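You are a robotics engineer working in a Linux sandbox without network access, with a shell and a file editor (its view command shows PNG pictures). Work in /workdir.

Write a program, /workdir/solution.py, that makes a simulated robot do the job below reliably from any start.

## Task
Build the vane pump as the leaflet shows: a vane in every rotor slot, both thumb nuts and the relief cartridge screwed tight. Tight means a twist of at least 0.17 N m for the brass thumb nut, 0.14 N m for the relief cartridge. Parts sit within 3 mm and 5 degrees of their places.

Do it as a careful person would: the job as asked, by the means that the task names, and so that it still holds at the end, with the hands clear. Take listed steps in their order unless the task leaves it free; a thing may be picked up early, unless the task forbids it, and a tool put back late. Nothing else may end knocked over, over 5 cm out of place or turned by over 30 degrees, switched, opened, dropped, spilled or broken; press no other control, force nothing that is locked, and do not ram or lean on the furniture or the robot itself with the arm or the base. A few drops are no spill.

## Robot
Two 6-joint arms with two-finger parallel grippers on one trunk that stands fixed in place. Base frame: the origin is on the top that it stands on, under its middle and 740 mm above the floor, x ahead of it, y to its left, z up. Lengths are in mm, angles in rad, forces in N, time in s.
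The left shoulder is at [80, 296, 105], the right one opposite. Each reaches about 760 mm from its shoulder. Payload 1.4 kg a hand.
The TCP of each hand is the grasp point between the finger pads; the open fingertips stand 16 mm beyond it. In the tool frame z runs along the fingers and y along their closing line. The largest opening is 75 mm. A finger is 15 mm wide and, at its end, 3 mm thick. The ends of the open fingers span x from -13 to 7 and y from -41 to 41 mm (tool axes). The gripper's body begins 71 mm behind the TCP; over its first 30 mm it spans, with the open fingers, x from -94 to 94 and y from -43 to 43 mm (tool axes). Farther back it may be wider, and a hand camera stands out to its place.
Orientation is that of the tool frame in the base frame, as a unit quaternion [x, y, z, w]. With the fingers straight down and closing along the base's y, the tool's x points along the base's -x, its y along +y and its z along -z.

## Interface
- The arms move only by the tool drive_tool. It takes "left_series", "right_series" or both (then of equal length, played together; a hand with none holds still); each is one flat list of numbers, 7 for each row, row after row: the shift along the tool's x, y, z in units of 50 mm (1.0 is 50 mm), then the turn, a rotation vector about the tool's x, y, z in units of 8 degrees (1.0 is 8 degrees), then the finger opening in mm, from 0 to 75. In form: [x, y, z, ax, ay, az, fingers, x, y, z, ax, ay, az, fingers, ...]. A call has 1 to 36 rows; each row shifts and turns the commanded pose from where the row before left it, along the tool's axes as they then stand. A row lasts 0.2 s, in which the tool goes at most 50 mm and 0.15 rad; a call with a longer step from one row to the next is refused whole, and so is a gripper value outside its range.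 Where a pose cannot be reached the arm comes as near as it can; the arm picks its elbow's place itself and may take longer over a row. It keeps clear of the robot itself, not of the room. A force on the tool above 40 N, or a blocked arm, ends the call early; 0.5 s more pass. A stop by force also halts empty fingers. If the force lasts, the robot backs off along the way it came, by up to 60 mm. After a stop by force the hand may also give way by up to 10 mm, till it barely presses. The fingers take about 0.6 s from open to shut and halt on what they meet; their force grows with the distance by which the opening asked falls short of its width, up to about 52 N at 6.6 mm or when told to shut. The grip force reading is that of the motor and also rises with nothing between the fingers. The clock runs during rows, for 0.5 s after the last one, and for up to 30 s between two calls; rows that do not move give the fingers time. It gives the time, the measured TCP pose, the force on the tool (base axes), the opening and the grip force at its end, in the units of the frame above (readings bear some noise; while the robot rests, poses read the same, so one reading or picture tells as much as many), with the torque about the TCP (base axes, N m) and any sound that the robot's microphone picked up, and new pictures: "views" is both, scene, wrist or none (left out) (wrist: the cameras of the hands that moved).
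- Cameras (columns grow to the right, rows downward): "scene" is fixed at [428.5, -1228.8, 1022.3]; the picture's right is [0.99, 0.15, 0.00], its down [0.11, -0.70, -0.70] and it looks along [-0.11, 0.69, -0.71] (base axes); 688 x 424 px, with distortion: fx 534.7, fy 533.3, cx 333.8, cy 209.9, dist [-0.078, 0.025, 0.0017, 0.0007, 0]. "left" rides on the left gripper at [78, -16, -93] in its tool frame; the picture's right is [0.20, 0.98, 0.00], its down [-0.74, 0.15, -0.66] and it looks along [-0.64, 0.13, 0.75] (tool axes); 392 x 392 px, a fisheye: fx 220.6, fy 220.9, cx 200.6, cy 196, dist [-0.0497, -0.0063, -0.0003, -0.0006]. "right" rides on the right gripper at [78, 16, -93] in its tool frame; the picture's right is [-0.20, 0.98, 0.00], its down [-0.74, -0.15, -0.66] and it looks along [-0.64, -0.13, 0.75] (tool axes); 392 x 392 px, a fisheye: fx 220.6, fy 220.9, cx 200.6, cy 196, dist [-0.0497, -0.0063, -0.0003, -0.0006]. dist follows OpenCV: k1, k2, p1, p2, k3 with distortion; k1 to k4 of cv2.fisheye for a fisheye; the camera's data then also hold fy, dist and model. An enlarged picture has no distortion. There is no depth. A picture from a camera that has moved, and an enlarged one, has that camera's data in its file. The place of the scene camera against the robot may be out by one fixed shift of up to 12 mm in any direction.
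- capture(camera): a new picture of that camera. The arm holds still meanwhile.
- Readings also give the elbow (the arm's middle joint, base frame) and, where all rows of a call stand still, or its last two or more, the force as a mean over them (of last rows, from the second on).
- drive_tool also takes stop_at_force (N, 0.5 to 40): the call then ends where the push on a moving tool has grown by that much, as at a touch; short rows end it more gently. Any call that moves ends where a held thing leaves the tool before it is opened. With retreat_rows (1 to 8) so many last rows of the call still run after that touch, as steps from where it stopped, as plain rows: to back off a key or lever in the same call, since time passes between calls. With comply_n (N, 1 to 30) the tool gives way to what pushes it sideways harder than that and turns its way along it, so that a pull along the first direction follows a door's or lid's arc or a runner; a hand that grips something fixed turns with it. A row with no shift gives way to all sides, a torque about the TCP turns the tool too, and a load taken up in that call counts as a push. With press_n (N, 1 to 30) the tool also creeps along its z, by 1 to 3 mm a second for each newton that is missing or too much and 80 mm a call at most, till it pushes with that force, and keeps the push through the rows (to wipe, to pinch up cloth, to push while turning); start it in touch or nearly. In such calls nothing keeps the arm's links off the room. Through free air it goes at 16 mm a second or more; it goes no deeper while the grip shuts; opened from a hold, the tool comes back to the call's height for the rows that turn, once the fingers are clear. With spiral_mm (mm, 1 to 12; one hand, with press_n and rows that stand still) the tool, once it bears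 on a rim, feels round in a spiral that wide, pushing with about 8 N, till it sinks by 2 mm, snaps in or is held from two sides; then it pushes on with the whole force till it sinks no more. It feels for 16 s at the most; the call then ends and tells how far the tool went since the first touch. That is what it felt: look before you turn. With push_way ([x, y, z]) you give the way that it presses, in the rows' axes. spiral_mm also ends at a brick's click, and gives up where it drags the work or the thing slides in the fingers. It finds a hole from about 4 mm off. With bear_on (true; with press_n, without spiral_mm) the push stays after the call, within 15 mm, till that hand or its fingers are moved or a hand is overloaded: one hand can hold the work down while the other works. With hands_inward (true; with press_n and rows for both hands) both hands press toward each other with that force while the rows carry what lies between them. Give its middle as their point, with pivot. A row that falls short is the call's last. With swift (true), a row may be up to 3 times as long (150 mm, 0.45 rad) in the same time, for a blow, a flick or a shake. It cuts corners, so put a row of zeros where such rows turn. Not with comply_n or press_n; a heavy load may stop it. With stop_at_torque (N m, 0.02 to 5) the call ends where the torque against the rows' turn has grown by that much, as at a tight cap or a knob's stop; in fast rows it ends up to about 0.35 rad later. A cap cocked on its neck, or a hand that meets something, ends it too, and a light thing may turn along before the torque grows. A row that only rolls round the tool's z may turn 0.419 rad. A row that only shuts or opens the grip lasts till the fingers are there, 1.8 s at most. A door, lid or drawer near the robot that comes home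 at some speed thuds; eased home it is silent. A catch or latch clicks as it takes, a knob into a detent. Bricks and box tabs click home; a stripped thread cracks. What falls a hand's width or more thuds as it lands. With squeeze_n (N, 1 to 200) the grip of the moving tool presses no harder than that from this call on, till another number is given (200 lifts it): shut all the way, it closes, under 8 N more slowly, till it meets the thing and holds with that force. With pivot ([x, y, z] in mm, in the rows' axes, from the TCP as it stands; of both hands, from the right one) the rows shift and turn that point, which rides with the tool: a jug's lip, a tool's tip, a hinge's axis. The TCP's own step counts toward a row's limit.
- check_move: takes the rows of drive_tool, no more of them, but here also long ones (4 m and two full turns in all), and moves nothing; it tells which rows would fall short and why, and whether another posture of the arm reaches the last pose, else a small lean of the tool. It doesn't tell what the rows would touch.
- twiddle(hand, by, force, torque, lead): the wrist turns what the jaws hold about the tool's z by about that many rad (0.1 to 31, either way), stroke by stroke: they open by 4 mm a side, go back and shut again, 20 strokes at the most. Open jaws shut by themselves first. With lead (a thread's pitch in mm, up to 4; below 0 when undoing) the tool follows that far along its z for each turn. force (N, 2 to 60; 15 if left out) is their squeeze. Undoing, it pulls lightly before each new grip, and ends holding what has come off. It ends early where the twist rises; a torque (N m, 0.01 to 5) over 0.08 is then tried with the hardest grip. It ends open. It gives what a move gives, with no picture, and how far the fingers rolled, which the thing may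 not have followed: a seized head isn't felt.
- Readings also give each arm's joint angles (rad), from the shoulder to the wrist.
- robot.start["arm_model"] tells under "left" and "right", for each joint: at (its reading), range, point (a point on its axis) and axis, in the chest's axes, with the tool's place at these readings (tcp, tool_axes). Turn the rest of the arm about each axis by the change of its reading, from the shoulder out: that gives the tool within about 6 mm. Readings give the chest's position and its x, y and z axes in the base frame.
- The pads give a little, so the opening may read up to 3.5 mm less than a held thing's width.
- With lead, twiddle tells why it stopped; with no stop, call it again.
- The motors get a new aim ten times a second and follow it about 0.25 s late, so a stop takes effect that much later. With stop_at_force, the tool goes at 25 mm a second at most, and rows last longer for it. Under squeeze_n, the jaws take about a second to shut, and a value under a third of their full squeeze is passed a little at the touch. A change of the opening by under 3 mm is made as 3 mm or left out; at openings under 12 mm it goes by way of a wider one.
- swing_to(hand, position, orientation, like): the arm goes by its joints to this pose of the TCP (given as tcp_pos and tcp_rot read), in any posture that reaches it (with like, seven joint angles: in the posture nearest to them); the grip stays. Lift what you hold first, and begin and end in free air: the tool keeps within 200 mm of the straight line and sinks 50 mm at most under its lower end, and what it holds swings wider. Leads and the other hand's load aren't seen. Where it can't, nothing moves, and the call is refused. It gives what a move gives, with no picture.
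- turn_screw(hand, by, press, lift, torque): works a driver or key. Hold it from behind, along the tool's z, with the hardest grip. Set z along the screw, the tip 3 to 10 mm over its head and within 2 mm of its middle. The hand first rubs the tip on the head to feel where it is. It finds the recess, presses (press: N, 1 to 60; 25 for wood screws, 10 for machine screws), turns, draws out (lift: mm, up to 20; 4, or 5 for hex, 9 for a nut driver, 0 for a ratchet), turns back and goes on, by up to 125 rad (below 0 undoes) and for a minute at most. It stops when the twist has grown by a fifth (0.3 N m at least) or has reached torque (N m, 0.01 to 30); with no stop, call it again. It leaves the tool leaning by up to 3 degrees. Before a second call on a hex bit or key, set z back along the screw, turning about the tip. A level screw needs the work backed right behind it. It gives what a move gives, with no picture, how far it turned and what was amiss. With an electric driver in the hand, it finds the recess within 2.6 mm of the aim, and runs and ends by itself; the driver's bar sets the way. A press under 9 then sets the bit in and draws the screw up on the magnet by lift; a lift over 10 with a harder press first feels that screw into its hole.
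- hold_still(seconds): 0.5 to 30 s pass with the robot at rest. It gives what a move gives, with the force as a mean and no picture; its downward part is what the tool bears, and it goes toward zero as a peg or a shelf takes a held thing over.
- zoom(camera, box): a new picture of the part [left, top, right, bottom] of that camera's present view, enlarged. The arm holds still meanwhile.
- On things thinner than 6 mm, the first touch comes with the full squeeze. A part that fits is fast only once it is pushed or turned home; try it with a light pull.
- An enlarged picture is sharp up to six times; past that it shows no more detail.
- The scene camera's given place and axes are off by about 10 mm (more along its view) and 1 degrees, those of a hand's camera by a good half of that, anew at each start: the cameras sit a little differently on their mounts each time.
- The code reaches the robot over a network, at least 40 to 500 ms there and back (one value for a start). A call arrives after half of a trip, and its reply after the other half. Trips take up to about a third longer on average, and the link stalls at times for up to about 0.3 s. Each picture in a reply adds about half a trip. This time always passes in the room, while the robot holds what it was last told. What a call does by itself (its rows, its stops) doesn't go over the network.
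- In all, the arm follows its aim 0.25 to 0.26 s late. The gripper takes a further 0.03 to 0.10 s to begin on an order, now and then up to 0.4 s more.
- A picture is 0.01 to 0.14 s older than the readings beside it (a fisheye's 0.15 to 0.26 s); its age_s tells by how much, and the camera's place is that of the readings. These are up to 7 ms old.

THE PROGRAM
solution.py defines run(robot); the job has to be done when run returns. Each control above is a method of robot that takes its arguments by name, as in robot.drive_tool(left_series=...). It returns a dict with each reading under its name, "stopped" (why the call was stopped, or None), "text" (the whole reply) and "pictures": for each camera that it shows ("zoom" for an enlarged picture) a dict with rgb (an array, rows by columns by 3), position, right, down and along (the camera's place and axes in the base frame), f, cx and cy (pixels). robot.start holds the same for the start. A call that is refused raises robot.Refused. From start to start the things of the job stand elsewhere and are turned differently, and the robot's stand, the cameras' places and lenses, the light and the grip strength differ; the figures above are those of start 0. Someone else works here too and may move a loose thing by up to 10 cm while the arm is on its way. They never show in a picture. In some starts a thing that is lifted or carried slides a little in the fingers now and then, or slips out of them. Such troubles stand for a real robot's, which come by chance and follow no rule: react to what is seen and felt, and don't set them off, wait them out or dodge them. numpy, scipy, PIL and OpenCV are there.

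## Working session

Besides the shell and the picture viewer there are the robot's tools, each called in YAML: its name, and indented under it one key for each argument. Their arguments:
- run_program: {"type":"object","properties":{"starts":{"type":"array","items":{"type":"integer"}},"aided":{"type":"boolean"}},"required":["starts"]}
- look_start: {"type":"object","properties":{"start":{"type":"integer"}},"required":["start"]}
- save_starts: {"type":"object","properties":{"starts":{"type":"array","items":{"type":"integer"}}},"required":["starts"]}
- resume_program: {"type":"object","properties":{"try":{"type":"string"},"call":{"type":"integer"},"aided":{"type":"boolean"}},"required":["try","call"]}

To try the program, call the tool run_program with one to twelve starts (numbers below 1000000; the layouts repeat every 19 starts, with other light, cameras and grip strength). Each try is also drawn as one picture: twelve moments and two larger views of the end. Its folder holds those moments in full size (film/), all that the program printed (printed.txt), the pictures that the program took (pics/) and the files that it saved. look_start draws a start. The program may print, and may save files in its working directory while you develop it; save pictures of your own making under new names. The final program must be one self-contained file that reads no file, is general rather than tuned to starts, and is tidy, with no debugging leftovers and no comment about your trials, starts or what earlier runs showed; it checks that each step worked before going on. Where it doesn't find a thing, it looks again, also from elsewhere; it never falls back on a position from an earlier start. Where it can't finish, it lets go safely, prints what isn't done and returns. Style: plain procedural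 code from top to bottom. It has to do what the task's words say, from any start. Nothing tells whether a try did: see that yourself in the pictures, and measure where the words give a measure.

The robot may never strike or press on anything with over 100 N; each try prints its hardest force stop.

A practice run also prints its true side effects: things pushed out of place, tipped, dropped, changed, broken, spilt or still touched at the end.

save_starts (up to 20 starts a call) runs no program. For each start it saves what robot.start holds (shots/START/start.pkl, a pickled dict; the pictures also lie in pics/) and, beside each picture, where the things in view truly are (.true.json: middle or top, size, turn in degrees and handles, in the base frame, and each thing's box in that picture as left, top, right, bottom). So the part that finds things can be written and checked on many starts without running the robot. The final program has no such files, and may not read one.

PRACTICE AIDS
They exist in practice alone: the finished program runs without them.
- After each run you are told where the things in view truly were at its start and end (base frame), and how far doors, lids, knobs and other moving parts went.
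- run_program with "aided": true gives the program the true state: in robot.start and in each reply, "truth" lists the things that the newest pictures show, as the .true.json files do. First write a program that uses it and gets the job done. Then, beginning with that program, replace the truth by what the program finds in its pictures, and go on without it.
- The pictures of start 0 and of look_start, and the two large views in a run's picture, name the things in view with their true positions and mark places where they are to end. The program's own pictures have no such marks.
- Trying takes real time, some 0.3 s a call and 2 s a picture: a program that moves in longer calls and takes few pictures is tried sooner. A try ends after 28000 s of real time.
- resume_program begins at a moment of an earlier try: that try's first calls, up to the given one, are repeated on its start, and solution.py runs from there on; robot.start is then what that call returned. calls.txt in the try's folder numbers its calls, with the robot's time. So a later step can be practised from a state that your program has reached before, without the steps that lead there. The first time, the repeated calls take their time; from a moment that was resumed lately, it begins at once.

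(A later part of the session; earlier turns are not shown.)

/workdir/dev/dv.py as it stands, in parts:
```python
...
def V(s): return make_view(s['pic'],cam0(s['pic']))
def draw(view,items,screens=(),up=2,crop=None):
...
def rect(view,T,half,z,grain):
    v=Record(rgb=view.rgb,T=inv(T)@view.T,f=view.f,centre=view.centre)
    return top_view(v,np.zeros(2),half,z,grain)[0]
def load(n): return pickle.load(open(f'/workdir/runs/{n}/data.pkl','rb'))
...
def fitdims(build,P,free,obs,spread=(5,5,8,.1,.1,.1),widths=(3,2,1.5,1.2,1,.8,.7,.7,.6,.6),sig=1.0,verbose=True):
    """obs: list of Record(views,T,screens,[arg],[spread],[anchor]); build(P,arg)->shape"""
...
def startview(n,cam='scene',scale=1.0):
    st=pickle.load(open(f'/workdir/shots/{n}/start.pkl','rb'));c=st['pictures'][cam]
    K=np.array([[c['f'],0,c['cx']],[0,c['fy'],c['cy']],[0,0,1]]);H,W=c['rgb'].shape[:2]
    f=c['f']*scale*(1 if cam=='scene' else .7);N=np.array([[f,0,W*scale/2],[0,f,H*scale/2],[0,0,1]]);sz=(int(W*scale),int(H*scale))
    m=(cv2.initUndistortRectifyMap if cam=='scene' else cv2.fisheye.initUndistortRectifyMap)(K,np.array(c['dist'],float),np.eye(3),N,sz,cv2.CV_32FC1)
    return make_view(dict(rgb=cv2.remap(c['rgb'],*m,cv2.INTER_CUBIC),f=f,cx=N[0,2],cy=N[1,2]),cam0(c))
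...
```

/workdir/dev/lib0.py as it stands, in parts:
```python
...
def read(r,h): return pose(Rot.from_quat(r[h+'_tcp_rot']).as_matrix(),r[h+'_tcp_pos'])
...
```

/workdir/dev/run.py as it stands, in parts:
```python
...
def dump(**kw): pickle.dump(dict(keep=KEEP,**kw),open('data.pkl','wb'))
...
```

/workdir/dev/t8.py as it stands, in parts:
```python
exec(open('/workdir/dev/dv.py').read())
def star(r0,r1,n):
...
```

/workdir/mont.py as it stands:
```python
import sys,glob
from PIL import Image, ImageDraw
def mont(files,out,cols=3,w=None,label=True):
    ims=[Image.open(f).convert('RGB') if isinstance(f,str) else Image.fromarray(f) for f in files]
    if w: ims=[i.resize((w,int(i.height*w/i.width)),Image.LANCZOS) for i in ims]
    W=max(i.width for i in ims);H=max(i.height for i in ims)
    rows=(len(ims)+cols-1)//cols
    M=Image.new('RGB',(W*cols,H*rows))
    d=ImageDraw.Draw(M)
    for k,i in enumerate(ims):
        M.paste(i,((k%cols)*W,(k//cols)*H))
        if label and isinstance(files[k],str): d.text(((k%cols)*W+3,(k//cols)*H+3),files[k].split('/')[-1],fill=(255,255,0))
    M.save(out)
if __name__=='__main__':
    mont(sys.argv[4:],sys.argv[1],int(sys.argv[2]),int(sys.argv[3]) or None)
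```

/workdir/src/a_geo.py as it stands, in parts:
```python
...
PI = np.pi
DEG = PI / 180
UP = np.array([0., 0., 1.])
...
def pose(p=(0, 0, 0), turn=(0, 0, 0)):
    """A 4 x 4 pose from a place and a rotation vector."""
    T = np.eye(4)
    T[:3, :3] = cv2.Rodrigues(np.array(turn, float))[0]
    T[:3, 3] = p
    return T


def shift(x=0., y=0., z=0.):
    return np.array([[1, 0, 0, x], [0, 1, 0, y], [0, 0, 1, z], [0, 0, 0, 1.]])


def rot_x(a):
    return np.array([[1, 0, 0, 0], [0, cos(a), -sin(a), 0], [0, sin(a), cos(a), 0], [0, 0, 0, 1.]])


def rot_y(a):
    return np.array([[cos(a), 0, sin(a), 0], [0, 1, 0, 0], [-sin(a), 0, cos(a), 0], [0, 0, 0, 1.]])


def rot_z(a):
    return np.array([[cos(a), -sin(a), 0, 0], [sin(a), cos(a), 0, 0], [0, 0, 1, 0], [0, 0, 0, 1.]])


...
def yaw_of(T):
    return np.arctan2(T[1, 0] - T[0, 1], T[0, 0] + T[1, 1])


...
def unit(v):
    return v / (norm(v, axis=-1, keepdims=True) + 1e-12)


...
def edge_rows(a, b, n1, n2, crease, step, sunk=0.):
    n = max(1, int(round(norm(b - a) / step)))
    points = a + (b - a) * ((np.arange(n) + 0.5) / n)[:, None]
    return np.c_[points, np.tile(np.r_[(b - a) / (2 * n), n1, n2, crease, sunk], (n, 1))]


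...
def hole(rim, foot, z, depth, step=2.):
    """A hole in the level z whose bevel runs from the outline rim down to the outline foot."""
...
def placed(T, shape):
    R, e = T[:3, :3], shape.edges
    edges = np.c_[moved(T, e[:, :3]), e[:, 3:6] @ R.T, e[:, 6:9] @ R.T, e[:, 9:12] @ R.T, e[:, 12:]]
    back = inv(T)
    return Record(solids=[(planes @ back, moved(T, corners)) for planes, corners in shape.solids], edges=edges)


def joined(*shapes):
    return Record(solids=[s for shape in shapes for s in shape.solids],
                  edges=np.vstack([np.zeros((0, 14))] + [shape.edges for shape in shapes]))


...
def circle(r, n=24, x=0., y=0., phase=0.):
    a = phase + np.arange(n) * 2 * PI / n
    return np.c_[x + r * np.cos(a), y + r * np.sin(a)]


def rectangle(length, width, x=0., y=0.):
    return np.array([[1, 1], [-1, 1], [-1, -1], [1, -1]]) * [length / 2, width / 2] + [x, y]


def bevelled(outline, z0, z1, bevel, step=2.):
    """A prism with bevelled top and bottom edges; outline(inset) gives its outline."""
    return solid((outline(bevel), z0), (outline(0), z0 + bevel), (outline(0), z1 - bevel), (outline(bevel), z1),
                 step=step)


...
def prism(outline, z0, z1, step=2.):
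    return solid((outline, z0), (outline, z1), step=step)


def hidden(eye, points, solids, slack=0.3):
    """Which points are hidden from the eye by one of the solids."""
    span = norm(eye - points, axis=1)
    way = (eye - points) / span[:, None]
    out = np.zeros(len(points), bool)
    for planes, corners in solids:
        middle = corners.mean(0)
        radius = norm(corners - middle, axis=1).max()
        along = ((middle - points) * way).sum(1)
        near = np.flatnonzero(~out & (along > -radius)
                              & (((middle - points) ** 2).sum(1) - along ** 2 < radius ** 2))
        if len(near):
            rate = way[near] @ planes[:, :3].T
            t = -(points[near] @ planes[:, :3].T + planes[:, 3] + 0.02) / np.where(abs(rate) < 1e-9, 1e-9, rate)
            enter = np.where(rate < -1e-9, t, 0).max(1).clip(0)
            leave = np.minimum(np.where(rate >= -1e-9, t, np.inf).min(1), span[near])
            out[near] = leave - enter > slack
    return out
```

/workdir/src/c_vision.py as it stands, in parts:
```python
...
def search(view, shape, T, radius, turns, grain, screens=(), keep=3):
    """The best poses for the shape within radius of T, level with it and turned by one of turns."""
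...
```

View /workdir/v/a.png

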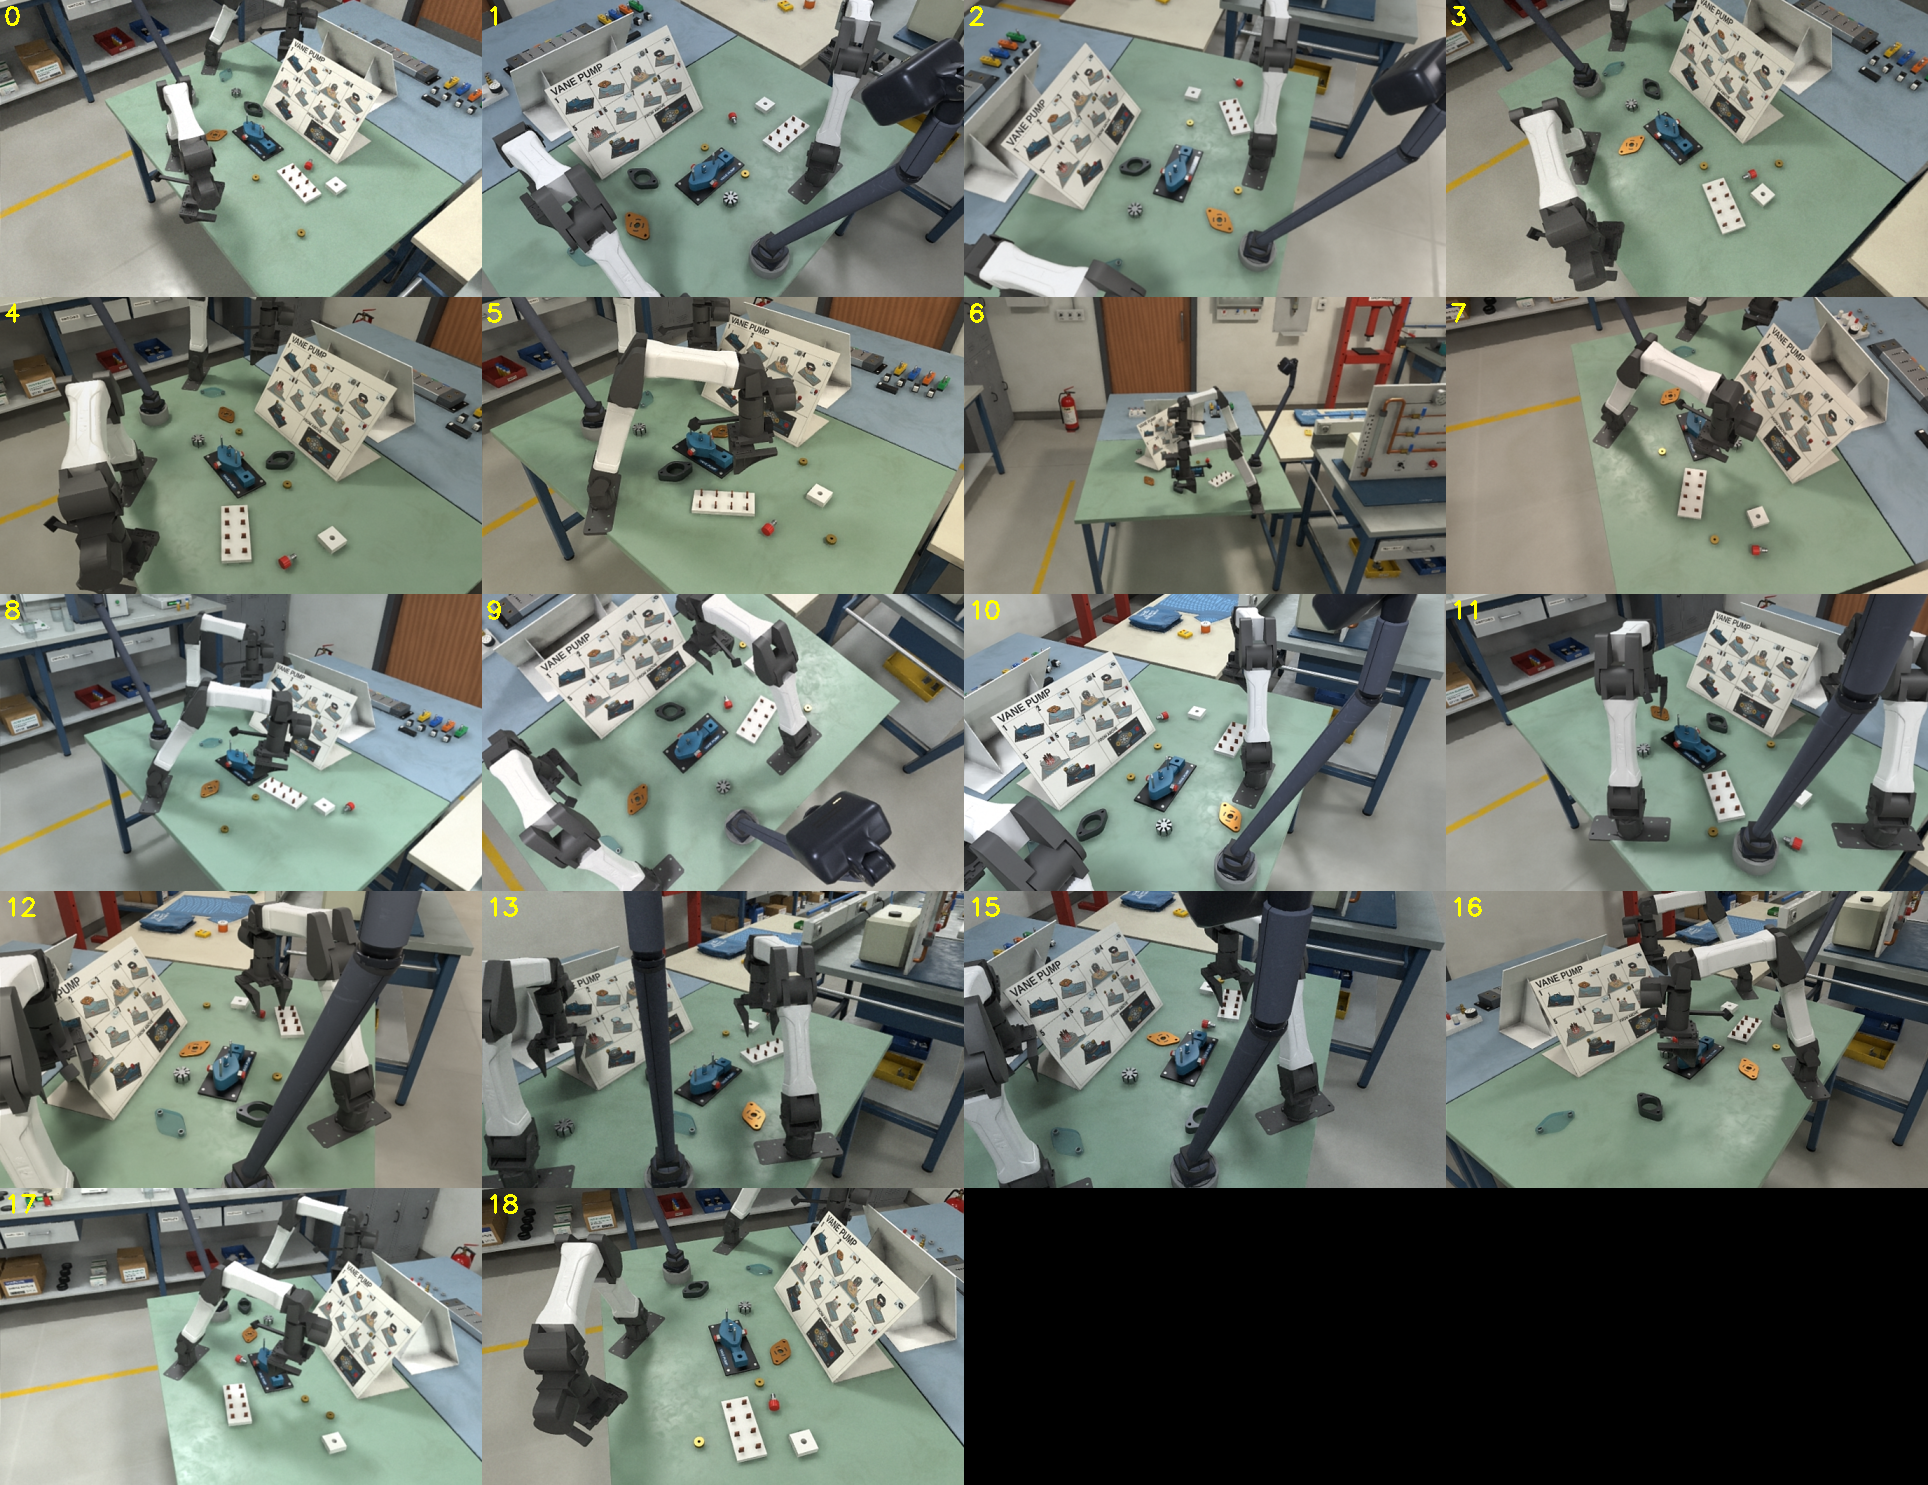

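```bash
cd /workdir; cat > dev/t10.py <<'E'
exec(open('/workdir/dev/dv.py').read())
def build(P,arg=None):
    sheet=placed(rot_x(P['a']*DEG),prism(rectangle(P['w'],P['l'],0,P['l']/2),-2,0,10))
    foot=prism(rectangle(P['w'],P['d'],0,P['d']/2+1),0,2,10)
    return joined(sheet,foot)
P=dict(a=60,w=420,l=305,d=190)
obs=[]
for n,c,y in [(3,(504,4),-48),(1,(608,-57),-90),(10,(577,-187),-98),(0,(504,4),-48),(4,(504,4),-48),(18,(504,4),-48),(2,(590,-120),-90),(9,(590,-60),-90),(17,(504,4),-48),(7,(504,4),-48)]:
    v=startview(n,scale=1);T0=pose([*c,0],(0,0,y*DEG))@shift(0,-96.5)
    b=search(v,build(P),T0,90,np.arange(-16,17,2)*DEG,4.)
    r=max([fit([(v,build(P),[])],x[1],[20,20,15,.02,.02,.1],widths=(6,4,3,2,1.5)) for x in b],key=lambda r:r.score)
    print(n,[round(float(x[0]),2) for x in b],'%.2f'%r.score,r.T[:3,3],yaw_of(r.T)/DEG)
    obs.append(Record(views=[v],T=r.T,screens=[],anchor=pose([*r.T[:2,3],0],(0,0,yaw_of(r.T))),spread=(30,30,12,.017,.017,.1),n=n))
P=fitdims(build,P,['a','l','d'],obs,widths=(4,3,2,2,1.5,1,1),sig=10)
ims=[]
for o in [obs[1],obs[5]]:
    im=rect(o.views[0],o.T@rot_x(P['a']*DEG)@shift(0,150),230,0,.55)[::-1].copy()
    for k in range(-200,201,50):
        im[::6,int((k+230)/.55)]=(255,0,0);cv2.putText(im,str(k),(int((k+230)/.55),12),0,.4,(0,0,255))
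    for k in range(0,301,50):
        im[int((380-k)/.55),::6]=(255,0,0);cv2.putText(im,str(k),(2,int((380-k)/.55)),0,.4,(0,0,255))
    ims.append(im[:720])
mont(ims,'v/a.png',2);pickle.dump((obs,P),open('dev/leaf.pkl','wb'))
E
python3 dev/t10.py
```

```text
3 [0.47, 0.3, 0.27] 0.43 [439.74 -41.49   0.83] -46.57015956473984
1 [0.44, 0.32, 0.31] 0.40 [525.75 -30.18  -2.33] -87.77838633552707
10 [0.43, 0.29, 0.25] 0.50 [ 487.8  -151.07    2.21] -96.11207214269963
0 [0.47, 0.33, 0.29] 0.42 [ 481.55 -118.44    7.8 ] -43.11195518674579
4 [0.34, 0.24, 0.23] 0.51 [497.07 -54.89   1.1 ] -44.44406446678514
18 [0.35, 0.28, 0.24] 0.46 [484.06 -45.55  -1.39] -44.48350554300075
2 [0.49, 0.35, 0.33] 0.46 [ 522.07 -195.47   -9.77] -89.51282782760251
9 [0.45, 0.38, 0.35] 0.45 [515.9  -83.12  -3.9 ] -88.99867273489248
17 [0.3, 0.22, 0.21] 0.42 [514.6  -51.28  -4.13] -44.39888796122158
7 [0.3, 0.23, 0.19] 0.33 [ 521.64 -105.53   -1.48] -36.05293892525549
score 0.469 a=60.79(0.30) l=301.97(0.70) d=208.81(1.16)
```

View /workdir/v/a.png

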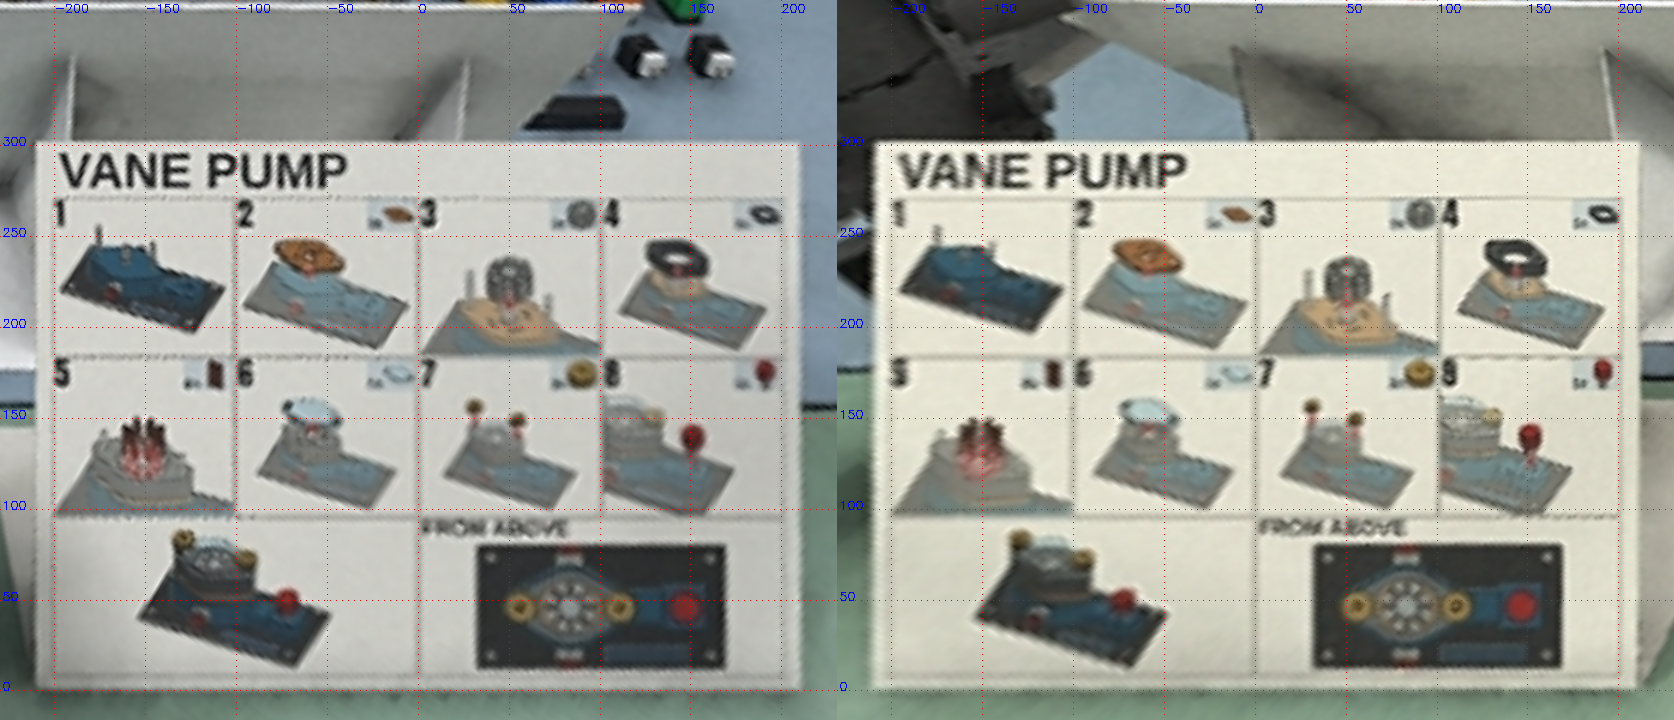

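```bash
cd /workdir; python3 - <<'E'
exec(open('/workdir/dev/dv.py').read())
ims=[]
for n in ['007_start1','008_start9']:
    d=load(n)
    for s in d['shots']:
        if s['tag']=='cart': ims.append(s['pic']['rgb'])
d=load('007_start4')
ims=ims[:6]+[s['pic']['rgb'] for s in d['shots'] if s['tag']=='tray'][:2]
mont(ims,'v/a.png',4,470)
E
```

```text
(no output)
```

View /workdir/v/a.png

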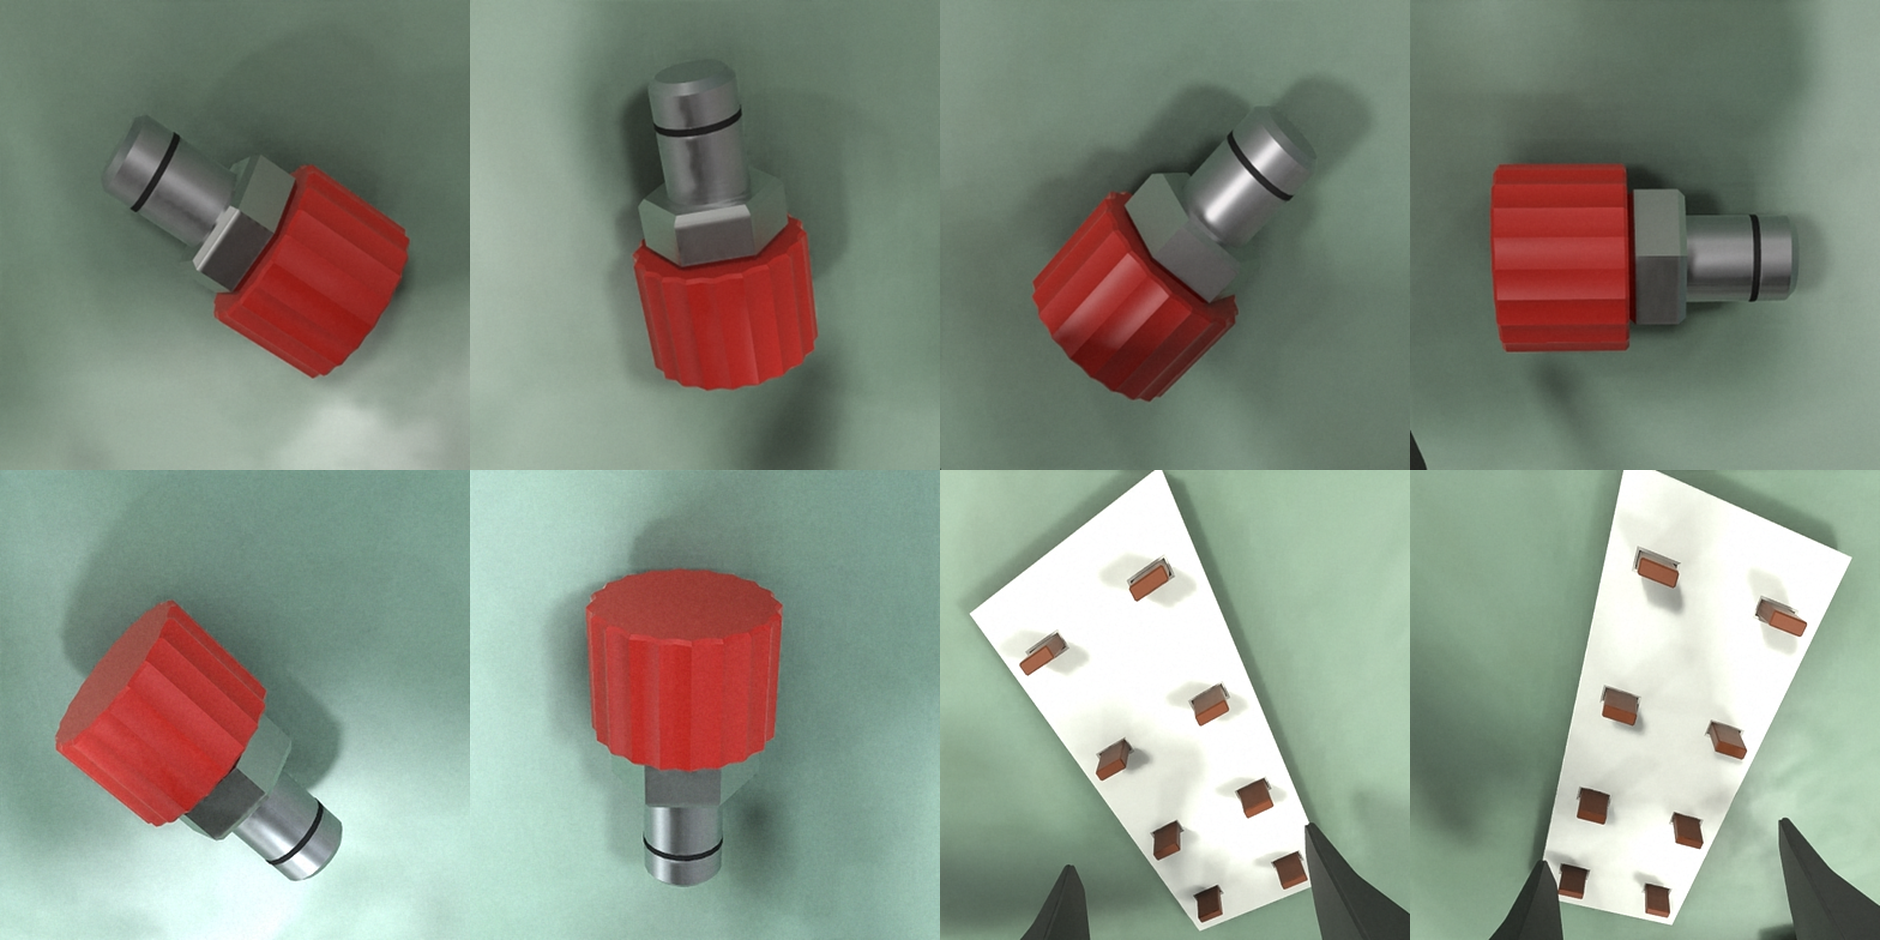

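```bash
cd /workdir; python3 - <<'E'
s=open('src/a_geo.py').read()
s=s.replace('''def hidden(''','''def knurled(tips, valleys, teeth, z0, z1, bevel, step=2.):
    """A toothed wheel with bevelled ends; its solid is the core inside the teeth."""
    star = circle(1, 2 * teeth)
    radii = np.tile([tips, valleys], teeth)[:, None]
    rings = np.array([np.c_[star * (radii - inset), np.full(len(star), z)]
                      for inset, z in ((bevel, z0), (0, z0 + bevel), (0, z1 - bevel), (bevel, z1))])
    ahead = np.roll(rings, -1, 1)
    sides = unit(np.cross(ahead[:-1] - rings[:-1], rings[1:] - rings[:-1]))
    faces = [np.tile(-UP, (len(star), 1)), *sides, np.tile(UP, (len(star), 1))]
    rows = [edge_rows(rings[k, i], ahead[k, i], faces[k][i], faces[k + 1][i], 1, step)
            for k, i in product(range(4), range(len(star)))]
    rows += [edge_rows(rings[1, i], rings[2, i], sides[1, i - 1], sides[1, i], 1, step) for i in range(0, len(star), 2)]
    core = bevelled(lambda i: circle(valleys - 0.03 - i, teeth, phase=PI / teeth), z0, z1, bevel)
    return Record(solids=core.solids, edges=np.vstack(rows))


def band(radius, z):
    """A line round a shaft."""
    points = np.c_[circle(radius + 0.05), np.full(24, z)]
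    rows = [edge_rows(a, b, *[unit((a + b) * [1, 1, 0])] * 2, 1, 9) for a, b in zip(points, np.roll(points, 1, 0))]
    return Record(solids=[], edges=np.vstack(rows))


def hidden(''')
open('src/a_geo.py','w').write(s)
E
cat > dev/t11.py <<'E'
exec(open('/workdir/dev/dv.py').read())
def nut(P,arg=None):
    return joined(knurled(12.5,P['r0'],24,P['z0'],13,P['b']),hole(circle(P['R'],16),circle(P['Ri'],16),13.05,P['R']-P['Ri']))
P=dict(z0=3,r0=11.85,b=.4,R=3.85,Ri=3.35)
obs=pickle.load(open('dev/nut.pkl','rb'))
for o in obs:
    v=o.views[0];T=o.T.copy();T[:3,3]=v.T[:3,3]+(T[:3,3]+[0,0,13]-v.T[:3,3])*1.04-[0,0,13]
    r=max([fit([(v,nut(P),[])],T@rot_z(a*DEG),[5,5,12,.08,.08,.05],widths=(3,2,1.5,1,.8)) for a in (-5,0,5)],key=lambda r:r.score);o.T=r.T;print('%.2f'%r.score,r.T[:3,3],np.sqrt(np.diag(r.cov))*[1,1,1,57,57,57])
P=fitdims(nut,P,list(P),obs)
ims=[draw(o.views[0],[(nut(P),o.T)])[150:750,100:700] for o in obs[1:3]]
def cart(P,arg=None):
    return joined(bevelled(lambda i:circle(P['rs']-i,24),0,P['z1']+3,P['bs']),band(P['ro'],P['o0']),band(P['ro'],P['o1']),
      bevelled(lambda i:circle(P['rh']-i/.866,6,phase=P['ph']),P['z1'],P['z2']+1,P['bh']),knurled(13,P['rv'],P['n'],P['z2'],P['z3'],P['bk']))
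best={}
for N,ph,ro in [(18,PI/6,0),(18,0,PI/6),(16,PI/6,0),(20,PI/6,0),(16,0,PI/6),(20,0,PI/6)]:
  P=dict(rs=6,bs=1,ro=6.1,o0=5.3,o1=6.3,rh=10.8,z1=16,z2=23,z3=42,bh=.8,rv=12.3,n=N,bk=.8,ph=ph);M=cart(P);obs=[]
  for n in ['007_start1','008_start9']:
    d=load(n);t=[t for t in d['start']['truth'] if t['name']=='relief cartridge'][0]
    for s in d['shots']:
        if s['tag']=='cart':
            v=V(s);T0=pose(t['centre'],(0,0,t['yaw']*DEG))@rot_y(PI/2)@shift(0,0,-21)@rot_z(ro)
            b=max([search(v,M,pose(t['centre'],(0,0,a))@shift(*-np.array(t['centre']))@T0,15,np.arange(-8,9,4)*DEG,.5)[0]+(a,) for a in (0,PI/2,PI,-PI/2)],key=lambda b:b[0])
            r=fit([(v,M,[])],b[1],[8,8,8,.08,.08,.08],widths=(12,9,7,5,4,3,2,1.5,1))
            obs.append(Record(views=[v],T=r.T,screens=[],score=r.score,a=b[2]))
  print(N,ph,[round(float(o.score),2) for o in obs],[round(o.a,1) for o in obs])
  best[np.mean([o.score for o in obs])]=(P,obs)
P,obs=best[max(best)]
P=fitdims(cart,P,[k for k in P if k not in('n','ph')],obs)
ims+=[draw(o.views[0],[(cart(P),o.T)])[70:720,70:720] for o in obs[1::2]]
mont(ims,'v/a.png',3,600);pickle.dump((P,obs),open('dev/cart.pkl','wb'))
E
python3 dev/t11.py
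```

```text
0.52 [ 400.95 -316.78   -8.56] [0.06 0.14 0.21 0.25 0.29 0.19]
0.50 [ 406.42 -315.33  -10.12] [0.11 0.11 0.22 0.28 0.27 0.19]
0.45 [ 410.64 -307.38  -11.01] [0.14 0.07 0.23 0.32 0.25 0.21]
0.46 [ 408.79 -299.59  -10.29] [0.11 0.12 0.22 0.29 0.28 0.21]
score 0.487 z0=2.94(0.05) r0=11.84(0.03) b=0.34(0.01) R=3.79(0.01) Ri=3.35(0.01)
18 0.5235987755982988 [0.33, 0.28, 0.33, 0.33, 0.34, 0.24, 0.34, 0.28] [3.1, 3.1, 3.1, 3.1, 3.1, 3.1, 3.1, 3.1]
18 0 [0.35, 0.29, 0.32, 0.3, 0.34, 0.26, 0.32, 0.3] [3.1, 3.1, 3.1, 3.1, 3.1, 3.1, 3.1, 3.1]
16 0.5235987755982988 [0.37, 0.28, 0.33, 0.37, 0.36, 0.26, 0.38, 0.34] [3.1, 3.1, 3.1, 3.1, 3.1, 3.1, 3.1, 3.1]
20 0.5235987755982988 [0.42, 0.35, 0.42, 0.45, 0.36, 0.3, 0.45, 0.39] [3.1, 3.1, 3.1, 3.1, 3.1, 3.1, 3.1, 3.1]
16 0 [0.36, 0.27, 0.33, 0.39, 0.33, 0.25, 0.35, 0.3] [3.1, 3.1, 3.1, 3.1, 3.1, 3.1, 3.1, 3.1]
20 0 [0.41, 0.34, 0.43, 0.46, 0.37, 0.3, 0.42, 0.37] [3.1, 3.1, 3.1, 3.1, 3.1, 3.1, 3.1, 3.1]
score 0.428 rs=6.00(0.01) bs=1.23(0.02) ro=5.95(0.02) o0=5.52(0.02) o1=6.53(0.02) rh=10.74(0.02) z1=15.95(0.02) z2=23.94(0.02) z3=41.94(0.03) bh=1.14(0.01) rv=12.27(0.04) bk=0.50(0.01)
```

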